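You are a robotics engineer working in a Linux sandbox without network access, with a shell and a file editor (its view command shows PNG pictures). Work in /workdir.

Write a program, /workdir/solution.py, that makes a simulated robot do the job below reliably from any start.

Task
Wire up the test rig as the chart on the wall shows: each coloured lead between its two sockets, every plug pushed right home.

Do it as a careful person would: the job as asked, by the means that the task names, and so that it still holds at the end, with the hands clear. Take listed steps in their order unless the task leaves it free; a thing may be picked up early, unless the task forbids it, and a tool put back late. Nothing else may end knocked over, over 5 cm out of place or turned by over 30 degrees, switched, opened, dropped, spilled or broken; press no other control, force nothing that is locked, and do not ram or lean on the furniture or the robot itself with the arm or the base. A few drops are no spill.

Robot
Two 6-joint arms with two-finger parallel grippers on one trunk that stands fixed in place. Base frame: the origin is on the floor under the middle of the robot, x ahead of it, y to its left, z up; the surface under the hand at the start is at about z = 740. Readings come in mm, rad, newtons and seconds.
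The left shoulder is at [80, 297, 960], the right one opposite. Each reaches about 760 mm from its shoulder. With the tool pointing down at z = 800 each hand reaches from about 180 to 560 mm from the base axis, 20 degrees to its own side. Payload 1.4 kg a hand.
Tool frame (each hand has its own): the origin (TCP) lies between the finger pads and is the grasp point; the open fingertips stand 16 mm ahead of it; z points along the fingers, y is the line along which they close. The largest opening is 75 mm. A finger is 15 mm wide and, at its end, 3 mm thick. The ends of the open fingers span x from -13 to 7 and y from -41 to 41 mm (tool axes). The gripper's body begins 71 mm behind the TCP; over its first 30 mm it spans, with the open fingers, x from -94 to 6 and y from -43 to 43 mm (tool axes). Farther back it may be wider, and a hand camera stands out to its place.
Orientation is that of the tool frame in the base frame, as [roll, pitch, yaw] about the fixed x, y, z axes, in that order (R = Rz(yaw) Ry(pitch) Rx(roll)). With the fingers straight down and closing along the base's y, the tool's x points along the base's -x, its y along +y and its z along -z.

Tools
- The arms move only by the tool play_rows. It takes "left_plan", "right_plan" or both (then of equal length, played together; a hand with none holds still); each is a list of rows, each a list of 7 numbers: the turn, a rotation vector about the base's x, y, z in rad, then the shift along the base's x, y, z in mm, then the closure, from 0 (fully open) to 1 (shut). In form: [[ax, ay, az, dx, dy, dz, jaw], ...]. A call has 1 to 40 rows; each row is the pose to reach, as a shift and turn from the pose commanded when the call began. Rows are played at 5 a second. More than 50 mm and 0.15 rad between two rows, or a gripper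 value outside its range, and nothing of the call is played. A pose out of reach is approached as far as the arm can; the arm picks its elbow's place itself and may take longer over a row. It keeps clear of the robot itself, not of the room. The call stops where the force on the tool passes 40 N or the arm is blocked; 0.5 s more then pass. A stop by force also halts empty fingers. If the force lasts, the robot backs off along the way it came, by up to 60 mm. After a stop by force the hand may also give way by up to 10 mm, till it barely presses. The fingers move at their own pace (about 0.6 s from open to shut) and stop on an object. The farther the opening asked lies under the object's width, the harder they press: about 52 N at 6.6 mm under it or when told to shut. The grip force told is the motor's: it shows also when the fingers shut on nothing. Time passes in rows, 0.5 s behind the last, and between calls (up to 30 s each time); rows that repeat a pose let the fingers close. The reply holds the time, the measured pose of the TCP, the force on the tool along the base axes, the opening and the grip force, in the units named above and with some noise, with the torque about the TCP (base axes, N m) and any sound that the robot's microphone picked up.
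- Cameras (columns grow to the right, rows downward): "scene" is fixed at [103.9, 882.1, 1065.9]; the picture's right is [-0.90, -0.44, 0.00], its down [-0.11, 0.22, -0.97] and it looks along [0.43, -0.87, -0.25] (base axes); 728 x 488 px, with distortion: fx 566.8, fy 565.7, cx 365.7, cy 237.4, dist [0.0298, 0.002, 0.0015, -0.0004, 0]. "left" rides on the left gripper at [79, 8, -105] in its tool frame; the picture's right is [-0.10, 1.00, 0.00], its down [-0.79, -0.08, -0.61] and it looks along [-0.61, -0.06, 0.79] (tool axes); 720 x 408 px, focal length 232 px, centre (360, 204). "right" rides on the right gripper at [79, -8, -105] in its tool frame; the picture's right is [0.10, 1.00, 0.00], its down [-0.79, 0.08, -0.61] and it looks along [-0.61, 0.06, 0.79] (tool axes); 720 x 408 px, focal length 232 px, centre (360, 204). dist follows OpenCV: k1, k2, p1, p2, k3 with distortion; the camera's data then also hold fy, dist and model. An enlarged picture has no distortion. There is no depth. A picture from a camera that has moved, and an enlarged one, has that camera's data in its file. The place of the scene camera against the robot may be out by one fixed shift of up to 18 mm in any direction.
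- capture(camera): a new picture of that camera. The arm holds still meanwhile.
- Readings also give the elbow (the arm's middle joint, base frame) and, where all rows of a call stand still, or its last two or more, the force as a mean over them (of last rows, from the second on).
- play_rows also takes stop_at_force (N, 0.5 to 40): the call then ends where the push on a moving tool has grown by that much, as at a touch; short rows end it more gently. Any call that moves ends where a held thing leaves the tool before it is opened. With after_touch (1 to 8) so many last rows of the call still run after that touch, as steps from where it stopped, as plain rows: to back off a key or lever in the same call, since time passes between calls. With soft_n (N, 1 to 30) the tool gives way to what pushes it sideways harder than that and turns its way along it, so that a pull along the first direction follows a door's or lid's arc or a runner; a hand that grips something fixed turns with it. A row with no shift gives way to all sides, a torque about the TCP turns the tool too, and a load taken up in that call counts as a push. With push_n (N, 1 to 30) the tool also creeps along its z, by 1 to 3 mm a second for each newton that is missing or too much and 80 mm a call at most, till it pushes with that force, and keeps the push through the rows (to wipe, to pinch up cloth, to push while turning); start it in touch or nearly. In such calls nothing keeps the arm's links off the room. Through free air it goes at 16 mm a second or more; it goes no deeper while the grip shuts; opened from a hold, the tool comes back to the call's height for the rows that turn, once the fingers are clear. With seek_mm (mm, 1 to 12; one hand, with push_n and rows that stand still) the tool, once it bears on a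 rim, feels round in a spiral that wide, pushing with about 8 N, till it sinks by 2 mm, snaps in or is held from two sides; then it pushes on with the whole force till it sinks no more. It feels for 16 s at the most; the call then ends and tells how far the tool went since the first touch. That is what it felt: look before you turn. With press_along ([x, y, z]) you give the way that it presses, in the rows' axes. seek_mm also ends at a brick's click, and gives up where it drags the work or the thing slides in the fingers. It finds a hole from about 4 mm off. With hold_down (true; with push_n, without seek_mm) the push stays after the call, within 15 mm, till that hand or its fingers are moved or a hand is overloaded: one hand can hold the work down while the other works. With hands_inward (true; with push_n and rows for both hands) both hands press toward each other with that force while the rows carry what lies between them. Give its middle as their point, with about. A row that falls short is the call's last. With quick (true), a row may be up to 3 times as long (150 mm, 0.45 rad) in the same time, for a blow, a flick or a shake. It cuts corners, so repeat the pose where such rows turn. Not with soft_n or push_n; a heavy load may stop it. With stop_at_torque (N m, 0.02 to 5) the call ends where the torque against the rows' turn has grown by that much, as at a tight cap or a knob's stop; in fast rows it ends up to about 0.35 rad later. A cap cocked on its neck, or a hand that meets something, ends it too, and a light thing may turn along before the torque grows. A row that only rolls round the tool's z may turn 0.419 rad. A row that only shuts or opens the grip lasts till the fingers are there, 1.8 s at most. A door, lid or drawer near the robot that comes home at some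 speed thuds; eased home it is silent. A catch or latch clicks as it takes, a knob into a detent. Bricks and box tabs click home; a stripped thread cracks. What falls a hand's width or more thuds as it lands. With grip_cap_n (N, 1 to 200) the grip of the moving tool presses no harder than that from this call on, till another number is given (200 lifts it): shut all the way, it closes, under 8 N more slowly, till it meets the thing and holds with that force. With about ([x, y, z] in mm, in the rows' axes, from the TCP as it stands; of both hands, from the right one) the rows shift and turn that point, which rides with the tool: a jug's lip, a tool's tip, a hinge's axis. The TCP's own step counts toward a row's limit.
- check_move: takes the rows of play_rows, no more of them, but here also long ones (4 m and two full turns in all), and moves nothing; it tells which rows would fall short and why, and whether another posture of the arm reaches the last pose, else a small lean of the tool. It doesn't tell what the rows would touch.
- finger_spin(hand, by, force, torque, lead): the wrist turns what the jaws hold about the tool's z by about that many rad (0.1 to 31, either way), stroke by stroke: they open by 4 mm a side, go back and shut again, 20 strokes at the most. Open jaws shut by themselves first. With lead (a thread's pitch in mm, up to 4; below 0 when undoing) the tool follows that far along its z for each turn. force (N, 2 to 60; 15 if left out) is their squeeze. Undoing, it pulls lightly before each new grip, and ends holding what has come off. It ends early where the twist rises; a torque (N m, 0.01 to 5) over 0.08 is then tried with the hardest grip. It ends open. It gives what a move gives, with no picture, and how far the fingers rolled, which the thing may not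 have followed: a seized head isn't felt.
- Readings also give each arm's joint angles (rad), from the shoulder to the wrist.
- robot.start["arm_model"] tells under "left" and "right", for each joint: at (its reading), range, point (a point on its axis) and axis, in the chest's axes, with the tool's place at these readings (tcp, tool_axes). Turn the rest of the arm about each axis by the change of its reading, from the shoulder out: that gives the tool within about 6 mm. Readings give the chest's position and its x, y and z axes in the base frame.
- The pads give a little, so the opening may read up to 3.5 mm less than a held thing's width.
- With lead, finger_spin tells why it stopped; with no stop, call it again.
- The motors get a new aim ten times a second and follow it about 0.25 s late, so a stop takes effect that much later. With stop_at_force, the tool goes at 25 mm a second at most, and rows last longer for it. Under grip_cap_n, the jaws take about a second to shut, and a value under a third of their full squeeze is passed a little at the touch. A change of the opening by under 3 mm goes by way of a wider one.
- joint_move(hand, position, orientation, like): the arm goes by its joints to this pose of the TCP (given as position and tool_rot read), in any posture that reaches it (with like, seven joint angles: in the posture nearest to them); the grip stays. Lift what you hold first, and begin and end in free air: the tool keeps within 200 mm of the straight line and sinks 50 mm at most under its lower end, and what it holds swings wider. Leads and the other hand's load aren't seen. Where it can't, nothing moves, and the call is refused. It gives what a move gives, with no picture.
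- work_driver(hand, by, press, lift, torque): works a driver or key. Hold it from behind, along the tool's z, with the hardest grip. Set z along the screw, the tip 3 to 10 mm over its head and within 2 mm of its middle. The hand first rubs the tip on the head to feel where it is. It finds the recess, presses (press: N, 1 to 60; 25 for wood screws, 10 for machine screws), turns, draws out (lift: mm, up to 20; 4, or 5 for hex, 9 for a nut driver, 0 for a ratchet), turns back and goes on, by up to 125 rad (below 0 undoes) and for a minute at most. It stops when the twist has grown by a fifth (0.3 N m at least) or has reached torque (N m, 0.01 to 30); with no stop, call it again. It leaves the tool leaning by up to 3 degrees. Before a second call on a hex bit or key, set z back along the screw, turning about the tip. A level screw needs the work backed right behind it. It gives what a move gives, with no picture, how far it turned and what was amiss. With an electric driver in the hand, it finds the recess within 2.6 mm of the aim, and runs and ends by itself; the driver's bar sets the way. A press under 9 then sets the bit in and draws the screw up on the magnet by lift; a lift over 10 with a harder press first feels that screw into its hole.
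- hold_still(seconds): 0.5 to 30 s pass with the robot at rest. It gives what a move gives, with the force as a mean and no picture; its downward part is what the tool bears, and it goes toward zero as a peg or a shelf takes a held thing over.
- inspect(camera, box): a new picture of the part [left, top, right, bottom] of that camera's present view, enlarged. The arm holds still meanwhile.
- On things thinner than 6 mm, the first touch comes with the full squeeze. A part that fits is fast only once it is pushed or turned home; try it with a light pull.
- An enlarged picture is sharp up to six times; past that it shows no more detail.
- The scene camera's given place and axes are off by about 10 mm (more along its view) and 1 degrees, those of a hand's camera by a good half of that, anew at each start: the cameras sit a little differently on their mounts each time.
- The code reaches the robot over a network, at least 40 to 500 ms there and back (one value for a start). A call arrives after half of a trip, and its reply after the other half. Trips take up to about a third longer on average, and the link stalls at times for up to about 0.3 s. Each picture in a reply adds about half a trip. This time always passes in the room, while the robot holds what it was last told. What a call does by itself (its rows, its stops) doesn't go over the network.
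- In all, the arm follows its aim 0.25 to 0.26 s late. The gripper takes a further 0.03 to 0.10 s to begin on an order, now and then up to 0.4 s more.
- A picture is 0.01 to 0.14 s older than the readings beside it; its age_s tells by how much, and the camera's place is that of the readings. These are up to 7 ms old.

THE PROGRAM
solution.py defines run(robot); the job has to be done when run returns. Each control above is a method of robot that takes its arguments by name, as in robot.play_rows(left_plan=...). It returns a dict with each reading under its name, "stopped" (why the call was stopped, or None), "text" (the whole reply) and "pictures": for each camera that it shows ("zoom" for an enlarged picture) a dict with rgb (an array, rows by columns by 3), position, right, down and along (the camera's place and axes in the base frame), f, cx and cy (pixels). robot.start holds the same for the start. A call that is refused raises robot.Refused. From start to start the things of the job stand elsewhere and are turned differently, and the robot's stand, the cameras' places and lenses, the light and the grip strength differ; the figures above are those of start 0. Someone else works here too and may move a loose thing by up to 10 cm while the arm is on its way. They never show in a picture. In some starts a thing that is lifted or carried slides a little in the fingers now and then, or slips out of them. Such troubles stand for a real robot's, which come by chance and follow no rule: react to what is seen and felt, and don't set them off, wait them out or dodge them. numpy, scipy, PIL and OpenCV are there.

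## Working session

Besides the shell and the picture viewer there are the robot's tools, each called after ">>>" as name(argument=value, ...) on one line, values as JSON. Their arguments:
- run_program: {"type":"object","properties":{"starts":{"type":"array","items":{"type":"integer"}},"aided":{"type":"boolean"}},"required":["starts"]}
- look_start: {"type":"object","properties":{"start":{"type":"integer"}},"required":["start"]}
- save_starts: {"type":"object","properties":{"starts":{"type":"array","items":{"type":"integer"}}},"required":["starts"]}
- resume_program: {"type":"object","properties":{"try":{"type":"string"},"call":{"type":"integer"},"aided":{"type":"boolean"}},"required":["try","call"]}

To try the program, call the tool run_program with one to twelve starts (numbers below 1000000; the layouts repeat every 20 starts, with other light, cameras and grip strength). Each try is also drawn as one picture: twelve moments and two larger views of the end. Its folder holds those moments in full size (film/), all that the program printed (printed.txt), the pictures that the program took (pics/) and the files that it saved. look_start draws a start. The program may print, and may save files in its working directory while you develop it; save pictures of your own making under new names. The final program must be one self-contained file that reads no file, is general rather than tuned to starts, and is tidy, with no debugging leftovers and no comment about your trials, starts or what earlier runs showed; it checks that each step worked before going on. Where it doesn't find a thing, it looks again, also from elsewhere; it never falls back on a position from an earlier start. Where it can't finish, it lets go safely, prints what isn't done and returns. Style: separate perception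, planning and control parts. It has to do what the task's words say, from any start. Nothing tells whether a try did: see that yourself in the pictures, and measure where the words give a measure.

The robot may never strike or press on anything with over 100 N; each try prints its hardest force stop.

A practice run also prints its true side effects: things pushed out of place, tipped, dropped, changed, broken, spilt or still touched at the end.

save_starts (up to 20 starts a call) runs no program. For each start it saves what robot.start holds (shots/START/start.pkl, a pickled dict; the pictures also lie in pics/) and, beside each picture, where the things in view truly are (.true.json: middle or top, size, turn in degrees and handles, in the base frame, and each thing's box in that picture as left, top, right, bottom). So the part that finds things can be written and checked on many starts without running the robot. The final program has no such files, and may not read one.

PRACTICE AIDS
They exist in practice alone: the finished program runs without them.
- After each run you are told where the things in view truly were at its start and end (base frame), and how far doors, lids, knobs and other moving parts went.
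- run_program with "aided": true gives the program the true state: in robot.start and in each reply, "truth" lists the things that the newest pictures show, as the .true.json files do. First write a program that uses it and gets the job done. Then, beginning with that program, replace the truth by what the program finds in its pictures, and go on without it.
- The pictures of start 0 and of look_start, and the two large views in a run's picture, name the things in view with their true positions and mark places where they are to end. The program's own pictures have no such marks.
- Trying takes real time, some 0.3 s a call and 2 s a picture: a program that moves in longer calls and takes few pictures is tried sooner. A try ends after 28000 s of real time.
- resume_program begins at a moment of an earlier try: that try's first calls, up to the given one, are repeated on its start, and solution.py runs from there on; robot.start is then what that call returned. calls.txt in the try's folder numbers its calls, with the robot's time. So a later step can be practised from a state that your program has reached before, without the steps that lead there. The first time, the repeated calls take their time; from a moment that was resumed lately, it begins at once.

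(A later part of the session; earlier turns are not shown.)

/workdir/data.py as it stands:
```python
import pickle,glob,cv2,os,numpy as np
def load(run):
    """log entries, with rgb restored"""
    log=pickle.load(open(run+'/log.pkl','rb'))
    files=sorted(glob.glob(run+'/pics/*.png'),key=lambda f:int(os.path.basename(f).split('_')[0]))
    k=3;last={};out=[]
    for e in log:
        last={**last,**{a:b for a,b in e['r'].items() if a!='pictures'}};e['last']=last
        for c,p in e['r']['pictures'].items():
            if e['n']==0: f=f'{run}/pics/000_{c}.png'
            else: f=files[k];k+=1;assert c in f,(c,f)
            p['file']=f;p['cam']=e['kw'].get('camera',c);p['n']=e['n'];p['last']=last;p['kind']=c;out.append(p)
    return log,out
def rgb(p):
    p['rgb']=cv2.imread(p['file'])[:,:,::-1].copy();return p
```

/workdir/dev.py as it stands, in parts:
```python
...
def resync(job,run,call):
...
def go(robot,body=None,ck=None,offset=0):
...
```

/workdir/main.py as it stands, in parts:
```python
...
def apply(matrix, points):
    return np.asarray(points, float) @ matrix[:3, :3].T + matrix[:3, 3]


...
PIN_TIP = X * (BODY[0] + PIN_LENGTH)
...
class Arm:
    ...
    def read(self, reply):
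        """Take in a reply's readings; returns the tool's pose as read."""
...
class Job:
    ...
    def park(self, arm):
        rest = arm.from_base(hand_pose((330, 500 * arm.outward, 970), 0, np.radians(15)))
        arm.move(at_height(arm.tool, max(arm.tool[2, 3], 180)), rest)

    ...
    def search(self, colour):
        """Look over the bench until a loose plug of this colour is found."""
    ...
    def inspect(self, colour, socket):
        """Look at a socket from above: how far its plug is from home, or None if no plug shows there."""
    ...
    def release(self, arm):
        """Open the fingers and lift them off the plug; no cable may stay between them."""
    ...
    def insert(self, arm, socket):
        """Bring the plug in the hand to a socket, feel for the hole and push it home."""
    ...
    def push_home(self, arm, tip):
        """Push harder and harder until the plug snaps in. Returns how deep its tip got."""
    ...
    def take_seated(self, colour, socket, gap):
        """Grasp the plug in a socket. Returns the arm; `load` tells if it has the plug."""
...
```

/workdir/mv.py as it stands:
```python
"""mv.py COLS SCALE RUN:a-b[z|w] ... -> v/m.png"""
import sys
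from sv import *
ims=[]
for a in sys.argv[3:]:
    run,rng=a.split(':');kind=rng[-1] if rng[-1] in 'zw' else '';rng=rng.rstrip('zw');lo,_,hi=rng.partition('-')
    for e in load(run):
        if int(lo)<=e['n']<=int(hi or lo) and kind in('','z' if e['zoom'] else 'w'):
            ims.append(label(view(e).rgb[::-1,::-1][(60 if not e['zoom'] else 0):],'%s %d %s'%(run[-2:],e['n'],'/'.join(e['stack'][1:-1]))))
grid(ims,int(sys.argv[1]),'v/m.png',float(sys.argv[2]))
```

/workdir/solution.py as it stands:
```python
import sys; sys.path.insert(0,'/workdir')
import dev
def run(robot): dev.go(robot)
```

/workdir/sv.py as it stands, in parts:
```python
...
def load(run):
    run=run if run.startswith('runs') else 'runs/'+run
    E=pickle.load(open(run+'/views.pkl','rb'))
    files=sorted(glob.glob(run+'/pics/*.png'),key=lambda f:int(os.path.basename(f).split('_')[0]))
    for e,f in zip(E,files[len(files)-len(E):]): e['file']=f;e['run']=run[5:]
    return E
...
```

```bash
cd /workdir; cp bak/solution_v1.py solution.py; grep -n -E -A12 "INSERT 15" runs/028_start206/trace.txt | cut -c1-150; grep -E "INSPECT (15|13)" runs/028_start2{06,30}/trace.txt;  grep -E -A7 "INSERT 15" runs/028_start230/trace.txt | cut -c1-150; grep -h INSPECT runs/028_start215/trace.txt; grep -h FAILED runs/028*/trace.txt
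```

```text
96:490 954s  INSERT 15 roll 0 seen dz -0.3 pitch -0
97-494 966s   settle [3.9, 2.5, 2.1, 1.8]
98-495 969s  push 8 [-4.2  2.1 -0.2] -> [ 0.3  2.9 -4.6] w 10.7 
99-500 981s   settle [2.0, 1.2, 0.8, 1.5]
100-501 984s  push 8 [-4.   1.4  3. ] -> [ 0.4  0.9 -0.3] w 10.7 
101-506 997s   settle [1.7, 1.2, 0.8, 1.1]
102-507 1000s  push 8 [-3.5  0.7 -1.2] -> [-0.2  1.2 -4.1] w 10.7 
103-512 1012s   settle [1.2, 0.9, 1.2, 0.8]
104-513 1015s  push 8 [-2.7  1.6  0.7] -> [-0.3  1.9 -2.8] w 10.7 
105-518 1028s   settle [2.3, 1.9, 1.6, 1.5]
106-519 1030s  push 8 [-4.4 -0.4 -0.4] -> [ 4.2 -1.4 -0.7] w 10.7 
107-520 1034s  push 18 [ 4.2 -1.4 -0.7] -> [ 8.4 -1.5 -0.7] w 10.7 
108-521 1038s  push 24 [ 8.4 -1.5 -0.7] -> [ 8.8 -1.2 -0.7] w 10.7 
runs/028_start206/trace.txt:675 1307s INSPECT 13 gap 0.5 aside 0.0 q 0.77 c 0.90 0.5
runs/028_start206/trace.txt:682 1320s INSPECT 15 gap 2.2 aside -0.8 q 0.80 c 0.94 2.25
runs/028_start230/trace.txt:656 1211s INSPECT 15 gap 1.2 aside 0.0 q 0.85 c 0.89 1.25
runs/028_start230/trace.txt:662 1217s INSPECT 13 gap 1.2 aside -0.8 q 0.76 c 0.86 1.25
524 958s  INSERT 15 roll 1 seen dz -8.0 pitch -5
526 964s   settle [1.4, 0.5]
527 967s  push 8 [-4.4  0.4  0.1] -> [ 9.1 -0.7  0.3] w 10.7 
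528 971s  push 18 [ 9.1 -0.7  0.3] -> [14.3 -0.   0.5] w 10.7 SNAP
534 980s PLAN 3.4 green yellow {'gre': [300, 250], 'yel': [-440]}
547 1002s PICK left green (-98 252 6.0) yaw -2 pitch -0 share 0.88 held [-1.3  0.4 -0.4] w 10.7 aside 1.0 hand -0.8 end -0.8
551 1009s  INSERT 6 roll 0 seen dz -1.1 pitch 1
553 1015s  push 8 [-4.4  0.   0.1] -> [9.  0.5 0.1] w 10.7 
760 1578s INSPECT 15 gap 0.5 aside 0.0 q 0.79 c 0.96 0.5
763 1581s INSPECT 14 gap 1.0 aside 0.0 q 0.96 c 0.94 1.0
766 1585s INSPECT 13 gap 0.8 aside 0.0 q 0.79 c 0.94 0.75
769 1588s INSPECT 12 gap 0.5 aside 0.0 q 0.95 c 0.71 0.5
772 1592s INSPECT 11 gap -1.0 aside -0.8 q 0.97 c 0.98 -1.0
775 1594s INSPECT 10 gap 0.2 aside 0.0 q 0.95 c 0.97 0.25
779 1605s INSPECT 9 gap 0.2 aside 0.0 q 0.92 c 0.95 0.25
782 1608s INSPECT 8 gap 1.0 aside -0.8 q 0.94 c 0.90 1.0
785 1612s INSPECT 7 gap 0.0 aside 0.0 q 0.85 c 0.99 0.0
788 1615s INSPECT 6 gap 0.2 aside 0.0 q 0.96 c 0.99 0.25
791 1619s INSPECT 4 gap 0.5 aside 0.0 q 0.93 c 0.97 0.5
794 1622s INSPECT 3 gap 0.2 aside 0.0 q 0.90 c 0.89 0.25
797 1626s INSPECT 1 gap 0.5 aside 0.0 q 0.71 c 0.88 0.5
800 1629s INSPECT 0 gap 0.5 aside 0.0 q 0.94 c 0.93 0.5
441 847s   locate FAILED ['straddle', 'look']
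566 1119s   locate FAILED ['straddle', 'look']
596 1180s   locate FAILED ['straddle', 'look']
625 1244s   locate FAILED ['straddle', 'look']
345 602s   locate FAILED ['straddle', 'look']
390 683s   locate FAILED ['straddle', 'look']
628 1118s   locate FAILED ['straddle', 'look']
426 880s   locate FAILED ['straddle', 'look']
744 1546s   locate FAILED ['straddle', 'look']
435 780s   locate FAILED ['straddle', 'look']
421 784s   locate FAILED ['straddle', 'look']
449 839s   locate FAILED ['straddle', 'look']
476 894s   locate FAILED ['straddle', 'look']
487 917s   locate FAILED ['straddle', 'look']
522 995s   locate FAILED ['straddle', 'look']
568 1041s   locate FAILED ['straddle', 'look']
595 1097s   locate FAILED ['straddle', 'look']
613 1128s   locate FAILED ['straddle', 'look']
```

View /workdir/runs/028_start206/film.png

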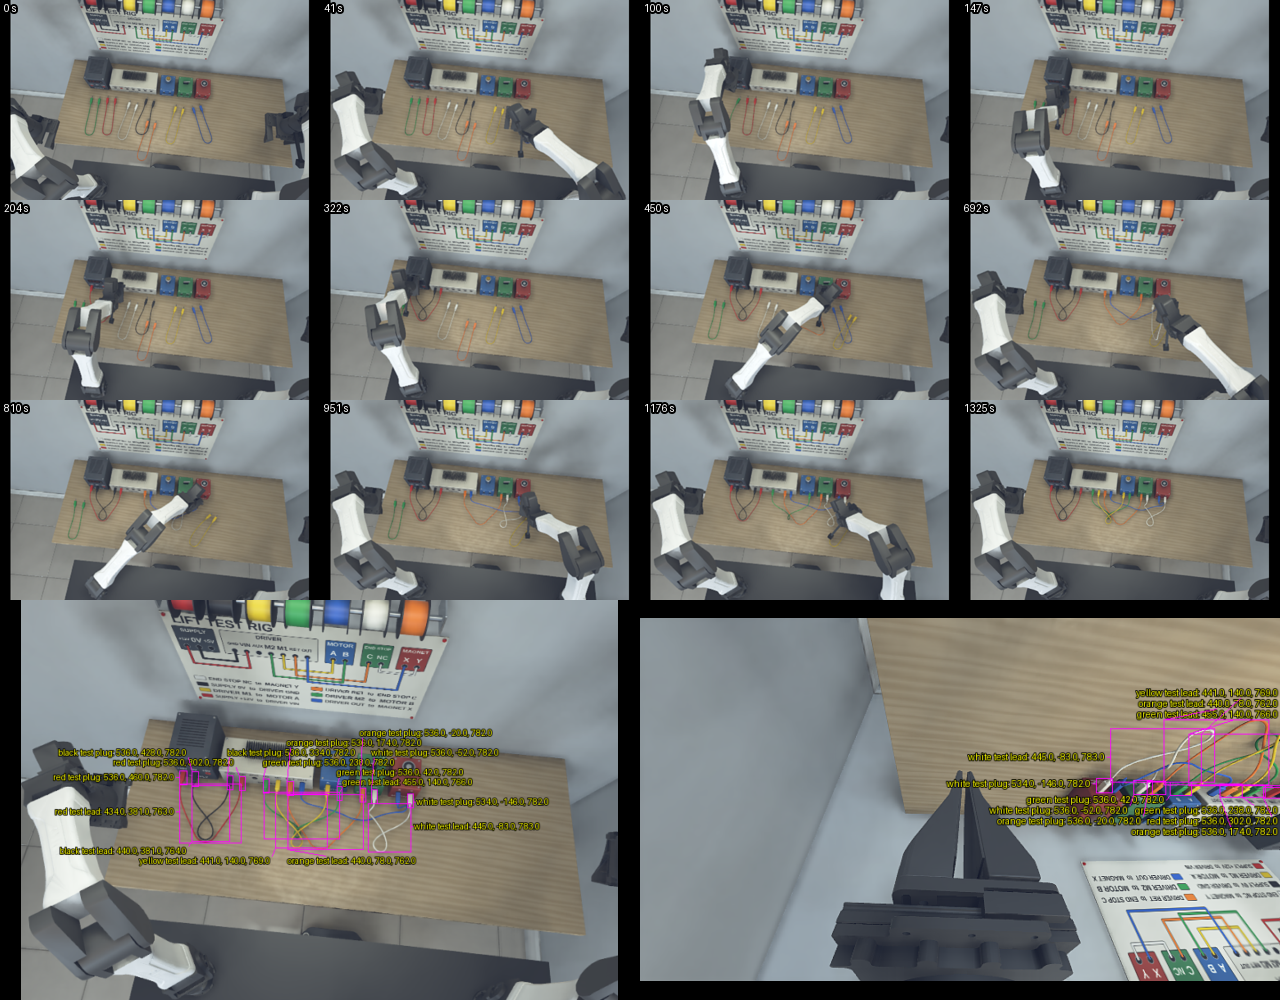

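```bash
cd /workdir; sed -n 106,114p runs/028_start206/trace.txt | cut -c1-150; python3 mv.py 2 1 028_start206:521-530z 028_start206:680-683z 028_start230:654-657z 028_start226:540-580z 2>&1 | tail -1; python3 - <<'E'
import glob,re
import numpy as np
n=0;rows=[]
for f in sorted(glob.glob('runs/02[0-8]*/trace.txt')):
    L=open(f).read().split('\n')
    for l in L:
        if 'SNAP' in l:
            m=re.search(r'push (\d+) .*-> \[\s*([-\d.]+)',l)
            rows.append((float(m[1]),float(m[2])))
a=np.array(rows);print(len(a))
for F in (8,18,24,30):
    b=a[a[:,0]==F,1]
    if len(b): print(F,len(b),np.percentile(b,[0,5,25,50,75,95,100]).round(1))
E
```

```text
519 1030s  push 8 [-4.4 -0.4 -0.4] -> [ 4.2 -1.4 -0.7] w 10.7 
520 1034s  push 18 [ 4.2 -1.4 -0.7] -> [ 8.4 -1.5 -0.7] w 10.7 
521 1038s  push 24 [ 8.4 -1.5 -0.7] -> [ 8.8 -1.2 -0.7] w 10.7 
522 1040s STOP ['push_home', 'push'] stopped in row 10 (right hand): the arm was blocked; the commanded pose is now the measured one
522 1040s  push 30 [ 8.8 -1.2 -0.7] -> [14.8 -0.3  2.3] w 10.9 SNAP
526 1046s PINCH 3.9 4.9
532 1058s PLAN 8.2 green yellow {'gre': [254, 302], 'yel': [-414, -446]}
541 1076s   settle [1.7, 0.9]
545 1081s PICK left green (-102 255 6.0) yaw -0 pitch -0 share 0.95 held [-0.6  1.4  0.4] w 10.9 aside 1.0 hand 0.1 end -0.5
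625
8 1 [5. 5. 5. 5. 5. 5. 5.]
18 612 [10.2 12.  13.1 13.6 14.1 14.8 16.4]
24 11 [12.2 12.3 12.6 12.9 13.6 15.4 16.6]
30 1 [14.8 14.8 14.8 14.8 14.8 14.8 14.8]
```

View /workdir/v/m.png

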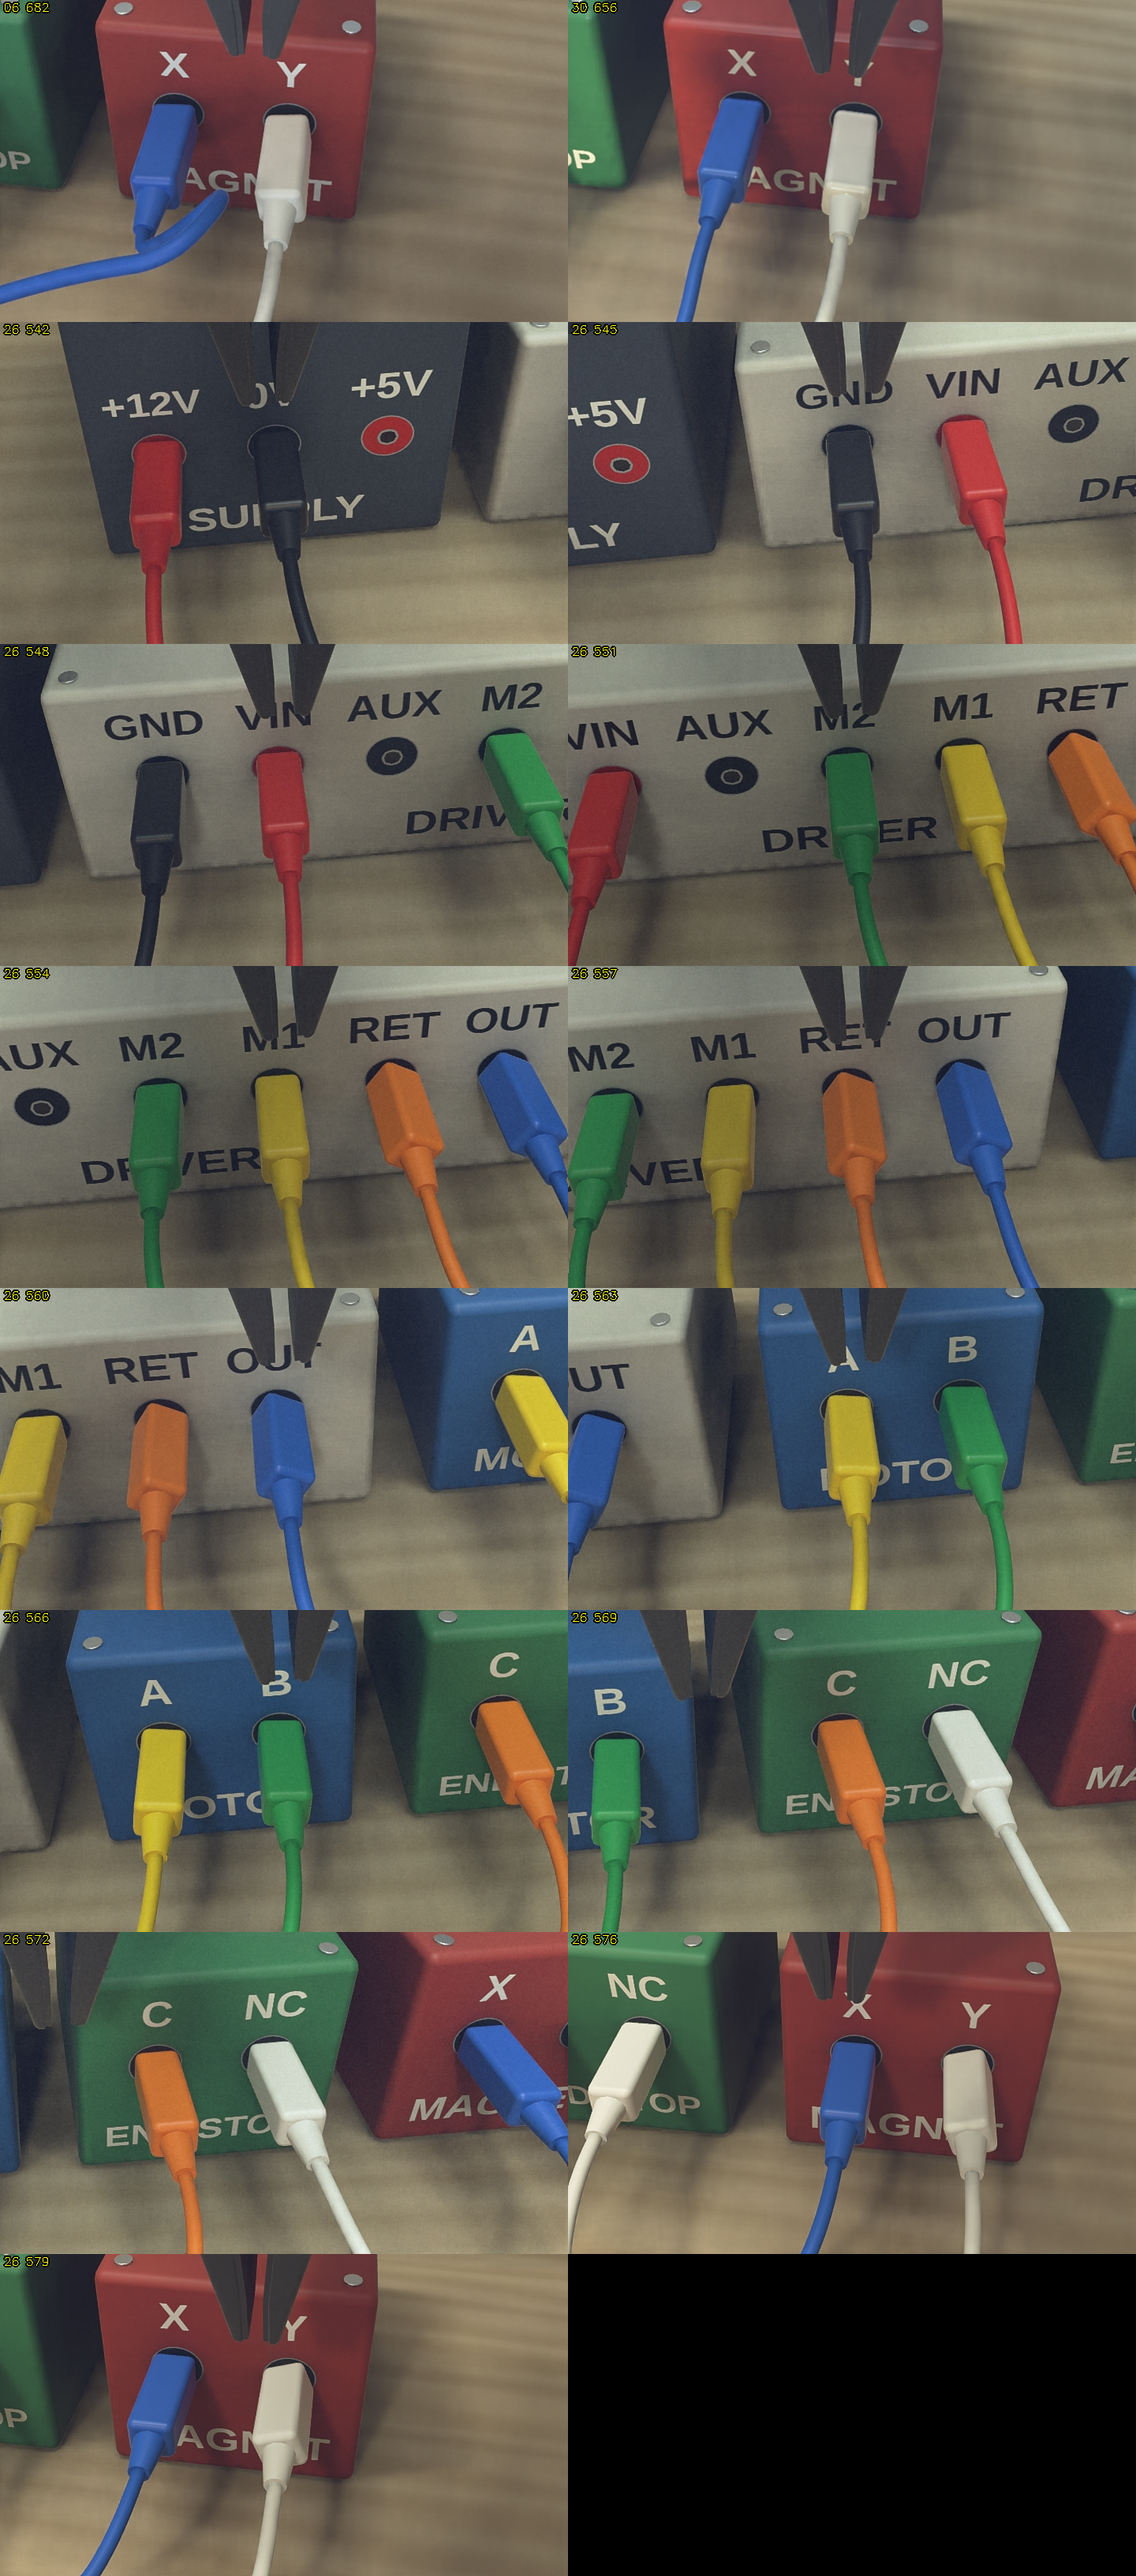

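```bash
cd /workdir; cat rp.py devlib.py | head -60; ls runs/028_start206 | head -30; tail -22 runs/028_start206/trace.txt | cut -c1-100; tail -4 runs/028_start206/calls.txt
```

```text
"""offline replay of perception"""
import data,pickle,glob,numpy as np,cv2
from main import *
np.set_printoptions(precision=2,suppress=True,linewidth=200)
class Fake:
    def __init__(s,run):
        s.log,s.pics=data.load(run);s.start=s.log[0]['r'];s.pics=s.pics[3:]
    def capture(s,camera): return {'pictures':{camera:s.cur}}
    def inspect(s,camera,box): return {'pictures':{'zoom':s.cur}}
    def shots(s):
        s.arms={h:Arm(s,h) for h in('left','right')}
        for p in s.pics:
            s.cur=data.rgb(dict(p));a=s.arms[p['cam']];a.read(p['last'])
            yield a,p,a.snap(None if p['kind']!='zoom' else (0,0,1,1))
import numpy as np, pickle, time
from scipy.spatial.transform import Rotation as Rot
np.set_printoptions(precision=2,suppress=True,linewidth=200)
DOWN=np.diag([-1.,1,-1])
def ori(yaw,tilt,roll=0):
    return (Rot.from_euler('z',yaw,degrees=True)*Rot.from_euler('x',roll,degrees=True)*Rot.from_euler('y',-tilt,degrees=True)).as_matrix()@DOWN
class Log:
    """wraps robot, logs all replies (without pixels)"""
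    def __init__(s,robot):
        s.r=robot; s.start=robot.start; s.Refused=robot.Refused; s.n=0; s.log=[s.strip('start',{},robot.start)]; s.last=dict(robot.start)
    def strip(s,name,kw,r):
        d={k:v for k,v in r.items() if k!='pictures'}
        d['pictures']={c:{a:b for a,b in p.items() if a!='rgb'} for c,p in r.get('pictures',{}).items()}
        return dict(n=s.n,name=name,kw=kw,r=d)
    def __getattr__(s,name):
        f=getattr(s.r,name)
        def g(**kw):
            s.n+=1
            r=f(**kw); s.log.append(s.strip(name,kw,r)); s.last.update({k:v for k,v in r.items() if k!='pictures'}); return r
        return g
    def save(s): pickle.dump(s.log,open('log.pkl','wb'))
class Arm:
    def __init__(s,robot,h):
        s.robot=robot;s.h=h;s.jaw=0.
        s.cp,s.cR=s.p,s.R
    @property
    def p(s): return np.array(s.robot.last[s.h+'_position'])
    @property
    def R(s): return Rot.from_euler('xyz',s.robot.last[s.h+'_tool_rot']).as_matrix()
    @property
    def F(s): return np.array(s.robot.last[s.h+'_contact_force'])
    def rel(s,d,w=(0,0,0),jaw=None,step=35,hold=0,n=None,**kw):
        d=np.array(d,float);w=np.array(w,float)
        if jaw is not None: s.jaw=jaw
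        if n is None: n=int(max(1,np.ceil(np.linalg.norm(d)/step),np.ceil(np.linalg.norm(w)/.11)))
        rows=[[*map(float,w*i/n),*map(float,d*i/n),s.jaw] for i in range(1,n+1)]
        rows+=[rows[-1]]*hold
        r=s.robot.play_rows(**{s.h+'_plan':rows},**kw)
        s.cp=s.cp+d;s.cR=Rot.from_rotvec(w).as_matrix()@s.cR
        if r['stopped']: print('stopped',r['stopped'])
        return r
    def cmd(s,p,R,**kw):
        return s.rel(np.array(p)-s.cp,Rot.from_matrix(R@s.cR.T).as_rotvec(),**kw)
    def go(s,p,R,**kw):
        return s.rel(np.array(p)-s.p,Rot.from_matrix(R@s.R.T).as_rotvec(),**kw)
    def err(s): return s.p-s.cp, np.degrees(Rot.from_matrix(s.R@s.cR.T).as_rotvec())
calls.txt
ck120.ck
ck177.ck
ck272.ck
ck28.ck
ck322.ck
ck529.ck
ck580.ck
ck639.ck
film
film.png
log.pkl
pics
printed.txt
solution.py
trace.txt
views.pkl
623 1242s   settle [2.1, 2.0, 1.0]
625 1244s   locate FAILED ['straddle', 'look']
627 1247s PICK left yellow (-105 -405 6.0) yaw -70 pitch -0 share 0.99 held [3.8 0.6 0.7] w 10.9 asi
631 1255s  INSERT 7 roll 0 seen dz 2.6 pitch -1
633 1261s   settle [1.0, 0.1]
634 1264s  push 8 [-4.2  0.   0.1] -> [ 5.8  0.1 -0.1] w 10.9 
635 1268s  push 18 [ 5.8  0.1 -0.1] -> [11.5  0.  -0.4] w 10.9 SNAP
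642 1276s INSPECT 0 gap 1.0 aside 0.0 q 0.94 c 0.95 1.0
645 1279s INSPECT 1 gap -0.2 aside 0.0 q 0.67 c 0.77 -0.25
648 1282s INSPECT 3 gap 0.8 aside 0.0 q 0.89 c 0.85 0.75
651 1285s INSPECT 4 gap 1.0 aside 0.0 q 0.92 c 0.97 1.0
654 1288s INSPECT 6 gap 0.8 aside 0.0 q 0.94 c 0.98 0.75
657 1291s INSPECT 7 gap 1.2 aside 0.0 q 0.92 c 0.96 1.25
660 1294s INSPECT 8 gap 0.8 aside 0.0 q 0.81 c 0.94 0.75
663 1296s INSPECT 9 gap 0.8 aside 0.0 q 0.84 c 0.99 0.75
666 1299s INSPECT 10 gap 0.5 aside 0.0 q 0.92 c 0.98 0.5
669 1302s INSPECT 11 gap 0.5 aside 0.0 q 0.93 c 0.99 0.5
672 1304s INSPECT 12 gap 0.2 aside 0.0 q 0.91 c 0.88 0.25
675 1307s INSPECT 13 gap 0.5 aside 0.0 q 0.77 c 0.90 0.5
679 1317s INSPECT 14 gap 2.0 aside 0.0 q 0.94 c 0.98 2.0
682 1320s INSPECT 15 gap 2.2 aside -0.8 q 0.80 c 0.94 2.25
683 1325s END real 1795
680 1319.7 s play_rows
681 1319.8 s capture
682 1320.1 s inspect
683 1324.8 s play_rows
```

```bash
cd /workdir; f=$(ls shots/*/*/*scene.true.json shots/*/*scene.true.json 2>/dev/null | head -1); python3 -c "
import json;t=json.load(open('$f'));print(type(t), len(t));
for e in (t if isinstance(t,list) else t.get('things',t)): print(str(e)[:170])" | head -40; grep -n -B3 -A8 "INSERT 14" runs/028_start206/trace.txt | cut -c1-140; grep -n "def restore" -A8 devlib.py
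```

```text
<class 'dict'> 2
{'name': 'green test lead', 'centre': [389.0, 486.0, 742.0], 'corners': [[343.0, 539.0, 742.0], [322.0, 517.0, 742.0], [447.0, 420.0, 746.0], [471.0, 455.0, 746.0]], 'top
{'name': 'green test plug', 'centre': [492.0, 441.0, 746.0], 'size': [12.0, 12.0, 52.0], 'yaw': -125.0, 'tilt': 90, 'foot_top_z': [740.0, 752.0], 'box': [221, 360, 238, 3
{'name': 'green test plug', 'centre': [468.0, 406.0, 746.0], 'size': [12.0, 12.0, 52.0], 'yaw': -125.0, 'tilt': 90, 'foot_top_z': [740.0, 752.0], 'box': [257, 351, 275, 3
{'name': 'red test lead', 'centre': [312.0, 343.0, 742.0], 'corners': [[251.0, 377.0, 742.0], [238.0, 348.0, 742.0], [389.0, 302.0, 746.0], [400.0, 342.0, 746.0]], 'top_z
{'name': 'red test plug', 'centre': [424.0, 336.0, 746.0], 'size': [12.0, 12.0, 52.0], 'yaw': -104.0, 'tilt': 90, 'foot_top_z': [740.0, 752.0], 'box': [313, 336, 345, 353
{'name': 'red test plug', 'centre': [413.0, 295.0, 746.0], 'size': [12.0, 12.0, 52.0], 'yaw': -104.0, 'tilt': 90, 'foot_top_z': [740.0, 752.0], 'box': [336, 325, 367, 342
{'name': 'white test lead', 'centre': [384.0, 242.0, 742.0], 'corners': [[470.0, 261.0, 746.0], [311.0, 257.0, 742.0], [316.0, 226.0, 742.0], [469.0, 219.0, 746.0]], 'top
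{'name': 'white test plug', 'centre': [495.0, 261.0, 746.0], 'size': [12.0, 12.0, 52.0], 'yaw': -91.0, 'tilt': 90, 'foot_top_z': [740.0, 752.0], 'box': [296, 307, 328, 32
{'name': 'white test plug', 'centre': [494.0, 219.0, 746.0], 'size': [12.0, 12.0, 52.0], 'yaw': -91.0, 'tilt': 90, 'foot_top_z': [740.0, 752.0], 'box': [311, 297, 343, 31
{'name': 'black test lead', 'centre': [372.0, 113.0, 742.0], 'corners': [[448.0, 153.0, 746.0], [300.0, 113.0, 742.0], [305.0, 82.0, 742.0], [461.0, 113.0, 746.0]], 'top_
{'name': 'black test plug', 'centre': [472.0, 161.0, 746.0], 'size': [12.0, 12.0, 52.0], 'yaw': -72.0, 'tilt': 90, 'foot_top_z': [740.0, 752.0], 'box': [342, 288, 375, 29
{'name': 'black test plug', 'centre': [485.0, 121.0, 746.0], 'size': [12.0, 12.0, 52.0], 'yaw': -72.0, 'tilt': 90, 'foot_top_z': [740.0, 752.0], 'box': [346, 279, 378, 28
{'name': 'orange test lead', 'centre': [302.0, 56.0, 742.0], 'corners': [[384.0, 86.0, 746.0], [228.0, 59.0, 742.0], [232.0, 33.0, 742.0], [389.0, 52.0, 746.0]], 'top_z':
{'name': 'orange test plug', 'centre': [408.0, 92.0, 746.0], 'size': [12.0, 12.0, 52.0], 'yaw': -77.0, 'tilt': 90, 'foot_top_z': [740.0, 752.0], 'box': [397, 281, 429, 28
{'name': 'orange test plug', 'centre': [413.0, 55.0, 746.0], 'size': [12.0, 12.0, 52.0], 'yaw': -82.0, 'tilt': 90, 'foot_top_z': [740.0, 752.0], 'box': [404, 274, 434, 28
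{'name': 'yellow test lead', 'centre': [330.0, -2.0, 742.0], 'corners': [[262.0, 20.0, 742.0], [258.0, -11.0, 742.0], [416.0, -31.0, 746.0], [413.0, 7.0, 746.0]], 'top_z'
50-294 547s  push 8 [-4.1  0.4 -0.3] -> [ 7.7 -0.5 -0.4] w 10.9 
51-295 550s  push 18 [ 7.7 -0.5 -0.4] -> [13.9 -0.2 -0.6] w 10.9 SNAP
52-311 575s PICK right blue (-55 -333 6.0) yaw -58 pitch 0 share 0.98 held [-2.4  1.8 -0.1] w 10.9 aside -0.5 hand 0.6 end 0.0
53:315 582s  INSERT 14 roll -0 seen dz -0.6 pitch -1
54-317 589s  push 8 [-4.3 -0.  -0.4] -> [ 7.5 -0.4 -0.1] w 10.9 
55-318 592s  push 18 [ 7.5 -0.4 -0.1] -> [13.2 -0.4 -0.4] w 10.9 SNAP
56-324 601s PLAN 10.3 white green yellow {'gre': [302, 256], 'whi': [-22, 20], 'yel': [-414, -444]}
57-337 624s PICK left white (-83 -25 6.0) yaw -11 pitch 0 share 0.97 held [ 0.   0.5 -0.2] w 10.9 aside 0.5 hand 0.4 end 0.9
58-341 631s  INSERT 13 roll 0 seen dz -0.7 pitch -0
59-343 637s  push 8 [-3.5 -0.2  0.4] -> [ 7.9 -0.2  0.2] w 10.9 
60-344 640s  push 18 [ 7.9 -0.2  0.2] -> [13.3 -0.4  0.3] w 10.9 SNAP
61-350 650s EXAMINE none white (-72 16 6.0) yaw -7 pitch 0 ['(-80 -78 6.0) yaw 45 pitch 0']
65:def restore(path,robot):
66-    class U(pickle.Unpickler):
67-        def persistent_load(s,i): return robot
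68-    return U(open(path,'rb')).load()
```

```bash
cd /workdir; cat > solution.py <<'E'
import sys; sys.path.insert(0,'/workdir')
import dev
from main import *
def body(job,d):
    dev.resync(job,'/workdir/runs/028_start206',683)
    for c,s in(('white',15),('blue',14)):
        job.inspect(c,s)
    for c,s in(('white',15),('blue',14)):
        d.info['socket']=s
        arm=job.take_seated(c,s,1.5)
        if job.load:
            job.push_home(arm,apply(job.load.held,PIN_TIP));job.release(arm)
        for c,s in(('white',15),('blue',14)): job.inspect(c,s)
    job.park(job.busy)
def run(robot): dev.go(robot,body,'/workdir/runs/028_start206/ck639.ck',683)
E
```

```text
(no output)
```

>>> resume_program(try="028_start206", call=683)

```text
start 206: the program ran to its end; ended at 1404 s after 46 calls; force stops 0; side effects: none; picture: runs/029_start206/film.png
truly, at the start (base frame, mm): green test lead middle [368.0, 435.0, 742.0]; green test plug middle [478.0, 458.0, 746.0], turned -89.0 degrees; green test plug middle [479.0, 416.0, 746.0], turned -89.0 degrees; red test lead middle [378.0, 348.0, 742.0]; red test plug middle [487.0, 373.0, 746.0], turned -88.0 degrees; red test plug middle [489.0, 331.0, 746.0], turned -88.0 degrees; white test lead middle [362.0, 254.0, 742.0]; white test plug middle [474.0, 254.0, 746.0], turned -101.0 degrees; white test plug middle [467.0, 213.0, 746.0], turned -101.0 degrees; black test lead middle [392.0, 163.0, 743.0]; black test plug middle [503.0, 165.0, 746.0], turned -100.0 degrees; black test plug middle [495.0, 124.0, 746.0], turned -100.0 degrees; orange test lead middle [270.0, 142.0, 742.0]; orange test plug middle [382.0, 145.0, 746.0], turned -100.0 degrees; orange test plug middle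 [375.0, 103.0, 746.0], turned -100.0 degrees; yellow test lead middle [364.0, 7.0, 742.0]
truly, at the end (base frame, mm): green test lead middle [455.0, 140.0, 766.0]; green test plug middle [536.0, 42.0, 782.0], turned -90.0 degrees; green test plug middle [536.0, 238.0, 782.0], turned -90.0 degrees; red test lead middle [434.0, 381.0, 763.0]; red test plug middle [536.0, 460.0, 782.0], turned -90.0 degrees; red test plug middle [536.0, 302.0, 782.0], turned -90.0 degrees; white test lead middle [446.0, -84.0, 784.0]; white test plug middle [536.0, -146.0, 782.0], turned -90.0 degrees; white test plug middle [536.0, -52.0, 782.0], turned -90.0 degrees; black test lead middle [440.0, 381.0, 764.0]; black test plug middle [536.0, 334.0, 782.0], turned -90.0 degrees; black test plug middle [536.0, 428.0, 782.0], turned -90.0 degrees; orange test lead middle [440.0, 78.0, 762.0]; orange test plug middle [536.0, 174.0, 782.0], turned -89.0 degrees; orange test plug middle [536.0, -20.0, 782.0], turned -90.0 degrees; yellow test lead middle [441.0, 140.0, 769.0]
```

```bash
cd /workdir; cp bak/solution_v1.py solution.py; cut -c1-150 runs/029_start206/trace.txt; python3 mv.py 3 0.8 029_start206:684-740z
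```

```text
686 1329s INSPECT 15 gap 2.0 aside -0.8 q 0.75 c 0.97 2.0
689 1332s INSPECT 14 gap 2.2 aside 0.0 q 0.94 c 0.97 2.25
692 1341s   settle [2.1, 0.7]
696 1346s PICK right white (-16 -384 42.0) yaw 0 pitch 0 share 0.00 held [0.7 0.5 0.2] w 10.9 aside 0.0 hand 0.8 end 1.3
697 1350s  push 18 [11.8  0.9  0.6] -> [14.2 -1.5  0.2] w 10.9 
698 1353s  push 24 [14.2 -1.5  0.2] -> [14.  -0.4  1.1] w 10.9 
699 1356s STOP ['push_home', 'push'] stopped in row 9 (right hand): the arm was blocked; the commanded pose is now the measured one
699 1356s  push 30 [14.  -0.4  1.1] -> [15.6 -2.6  2.8] w 10.9 
706 1364s INSPECT 15 gap 1.0 aside 0.0 q 0.71 c 0.95 1.0
709 1367s INSPECT 14 gap 1.8 aside 0.0 q 0.93 c 0.96 1.75
715 1378s PICK right blue (-16 -352 42.0) yaw 0 pitch 0 share 0.00 held [ 1.4 -0.1  0.1] w 10.9 aside 0.0 hand 0.4 end -0.2
716 1381s  push 18 [11.8 -1.   0.2] -> [13.4 -1.9 -0.4] w 10.9 
717 1385s  push 24 [13.4 -1.9 -0.4] -> [13.6 -1.7  0.6] w 10.9 
718 1387s STOP ['push_home', 'push'] stopped in row 10 (right hand): the arm was blocked; the commanded pose is now the measured one
718 1387s  push 30 [13.6 -1.7  0.6] -> [14.6 -2.8  1.9] w 10.9 
725 1395s INSPECT 15 gap 0.8 aside 0.0 q 0.77 c 0.96 0.75
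728 1398s INSPECT 14 gap 0.5 aside 0.0 q 0.93 c 0.96 0.5
729 1404s END real 110
```

View /workdir/v/m.png

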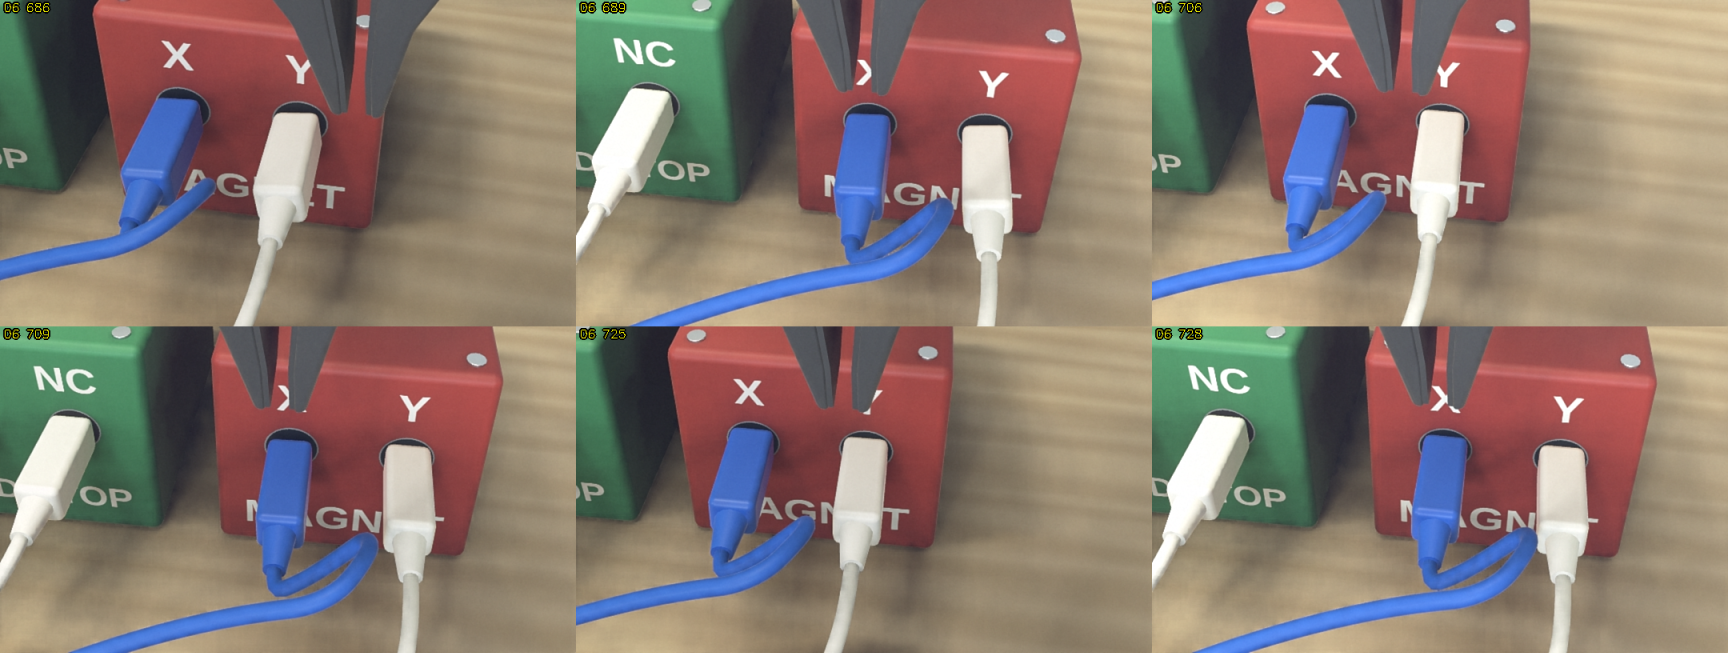

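```bash
cd /workdir; python3 - <<'E'
import pickle,numpy as np
O=pickle.load(open('/tmp/o26.pkl','rb'))
for s in range(16):
    g=np.array([o[3][3] for o in O if o[2]==s])
    if len(g): print(s,len(g),'mean %.2f sd %.2f'%(g.mean(),g.std()),np.sort(g)[-4:])
g=np.array([o[3][3] for o in O]);print([(t,(g>=t).mean().round(3)) for t in(1,1.25,1.5,1.75,2)])
print([(o[0][5:],o[2],o[3][3]) for o in O if o[3][3]>=1.5])
E
grep -B7 -A3 "TROUBLE" runs/028_start2{15,06,30}/trace.txt -h | cut -c1-150
```

```text
0 24 mean 0.59 sd 0.65 [1.   1.   1.25 2.75]
1 23 mean 0.67 sd 0.41 [1.   1.25 1.5  1.5 ]
3 23 mean 0.35 sd 0.46 [0.75 1.   1.   1.25]
4 23 mean 0.55 sd 0.60 [1.25 1.5  1.75 1.75]
6 23 mean 0.40 sd 0.43 [1.   1.   1.   1.25]
7 23 mean 0.41 sd 0.50 [1.   1.   1.25 1.5 ]
8 22 mean 0.50 sd 0.54 [1.   1.   1.25 1.5 ]
9 23 mean 0.22 sd 0.64 [1.   1.   1.25 1.25]
10 23 mean 0.35 sd 0.57 [0.75 0.75 1.   1.25]
11 22 mean 0.26 sd 0.69 [0.75 0.75 1.   1.5 ]
12 23 mean 0.42 sd 0.55 [1.   1.   1.25 1.5 ]
13 23 mean 0.58 sd 0.34 [1.   1.   1.   1.25]
14 23 mean 0.52 sd 0.53 [1.   1.   1.25 2.  ]
15 23 mean 0.43 sd 0.35 [0.75 1.   1.   1.  ]
[(1, np.float64(0.181)), (1.25, np.float64(0.075)), (1.5, np.float64(0.034)), (1.75, np.float64(0.012)), (2, np.float64(0.006))]
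[('021_start99', 12, np.float64(1.5)), ('021_start99', 4, np.float64(1.75)), ('021_start99', 1, np.float64(1.5)), ('024_start119', 14, np.float64(2.0)), ('024_start73', 8, np.float64(1.5)), ('024_start74', 0, np.float64(2.75)), ('024_start75', 11, np.float64(1.5)), ('024_start78', 4, np.float64(1.5)), ('024_start84', 7, np.float64(1.5)), ('025_start132', 4, np.float64(1.75)), ('025_start179', 1, np.float64(1.5))]
270 544s STRADDLE 24.0 fail aside 5.5 hand -2.3 end -5.6 sunk [10.5 -1.9 10.4]
278 562s   settle [4.2, 2.9, 2.5, 1.2]
281 568s STRADDLE 16.0 fail aside 11.5 hand -12.3 end -3.4 sunk [ 6.4 -1.1  6.5]
285 574s BLOCKED orange (-49 -88 6.0) yaw 21 pitch -0 share 0.84 w 16.0 aside 11.5 hand -12.3 end -3.4
289 586s   settle [5.1, 1.5, 0.1]
297 600s DRAWN orange (-49 -88 6.0) yaw 21 pitch -0
308 624s   settle [1.8, 2.0, 1.7, 1.6]
311 629s TROUBLE something holds the left hand back
315 635s LIFT orange
319 648s   settle [4.2, 1.7, 0.3]
323 654s PICK left orange (-14 -64 42.0) yaw 0 pitch 0 share 0.95 held [-0.4 -0.3 -0.1] w 10.8 aside -0.5 hand 0.3 end 0.6
--
455 936s  LAID (-100 -414 6.0) yaw -25 pitch 0
469 959s PICK right blue (-58 -364 6.0) yaw -38 pitch -0 share 0.91 held [ 3.2 -1.8 -0. ] w 10.8 aside 0.0 hand -1.9 end -2.9
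473 965s  INSERT 14 roll -0 seen dz -1.1 pitch -1
476 975s   settle [1.3, 1.0, 0.4]
477 978s  push 8 [-3.7  0.2 -0.5] -> [ 7.1 -0.3  0. ] w 10.8 
478 982s  push 18 [ 7.1 -0.3  0. ] -> [13.  -0.3  0.3] w 10.8 SNAP
493 1012s   settle [3.1, 3.0, 1.6, 2.1]
499 1026s TROUBLE something holds the right hand back
514 1056s TROUBLE something holds the right hand back
518 1062s LIFT blue
520 1068s   settle [10.9, 10.0, 8.7, 8.2, 6.4, 5.9, 5.3, 4.9, 0.8]
524 1073s PICK right blue (-14 -352 42.0) yaw 0 pitch 0 share 0.87 held [-0.4 -0.  -0.1] w 10.8 aside -0.5 hand -0.6 end -0.5
--
402 764s   settle [3.5, 0.8]
407 774s   settle [1.0, 2.1, 0.5]
410 779s STRADDLE 16.0 fail aside 1.0 hand -3.7 end 2.8 sunk [ 3.9 -0.5 11.8]
414 785s BLOCKED white (-49 -319 6.0) yaw -49 pitch -0 share 0.79 w 16.1 aside 1.0 hand -3.7 end 2.8
420 806s   settle [2.1, 1.6, 1.7, 0.8]
429 820s DRAWN white (-49 -319 6.0) yaw -49 pitch -0
441 847s   locate FAILED ['straddle', 'look']
445 860s TROUBLE something holds the left hand back
449 866s LIFT white
453 881s   settle [7.5, 8.0, 6.6, 5.7, 2.5, 0.5]
457 886s PICK right white (-14 -290 42.0) yaw 0 pitch 0 share 0.95 held [-1.   0.4 -0.1] w 10.9 aside 0.5 hand 1.6 end 1.8
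--
430 770s   settle [0.8, 1.8, 1.2, 0.4]
431 773s  push 8 [-4.5  0.3 -0.3] -> [ 5.8 -0.5  0.1] w 10.7 
432 777s  push 18 [ 5.8 -0.5  0.1] -> [11.3 -0.7 -0.2] w 10.7 SNAP
438 786s PLAN 7.6 {'yellow': -435}white green yellow {'gre': [302, 254], 'whi': [14, -12], 'yel': [-392, -392]}
450 806s PICK right yellow (-79 -391 6.0) yaw -71 pitch -0 share 1.00 held [ 3.2 -1.8 -0.1] w 10.7 aside 0.0 hand 0.4 end 1.4
456 818s  LAID (-100 -456 6.0) yaw 0 pitch 0
471 845s PICK left white (-130 -8 6.0) yaw -55 pitch 0 share 0.95 held [ 1.3 -1.9 -0. ] w 10.7 aside 0.0 hand -1.2 end -1.8
471 845s TROUBLE the left arm does not reach END STOP NC with this hold
477 857s  LAID (-80 -18 6.0) yaw 0 pitch 0
488 886s   settle [2.3, 1.4]
492 890s PICK left white (-84 -17 6.0) yaw -40 pitch 0 share 0.84 held [-0.7  1.6 -0.2] w 10.7 aside 1.0 hand -1.6 end -1.7
```

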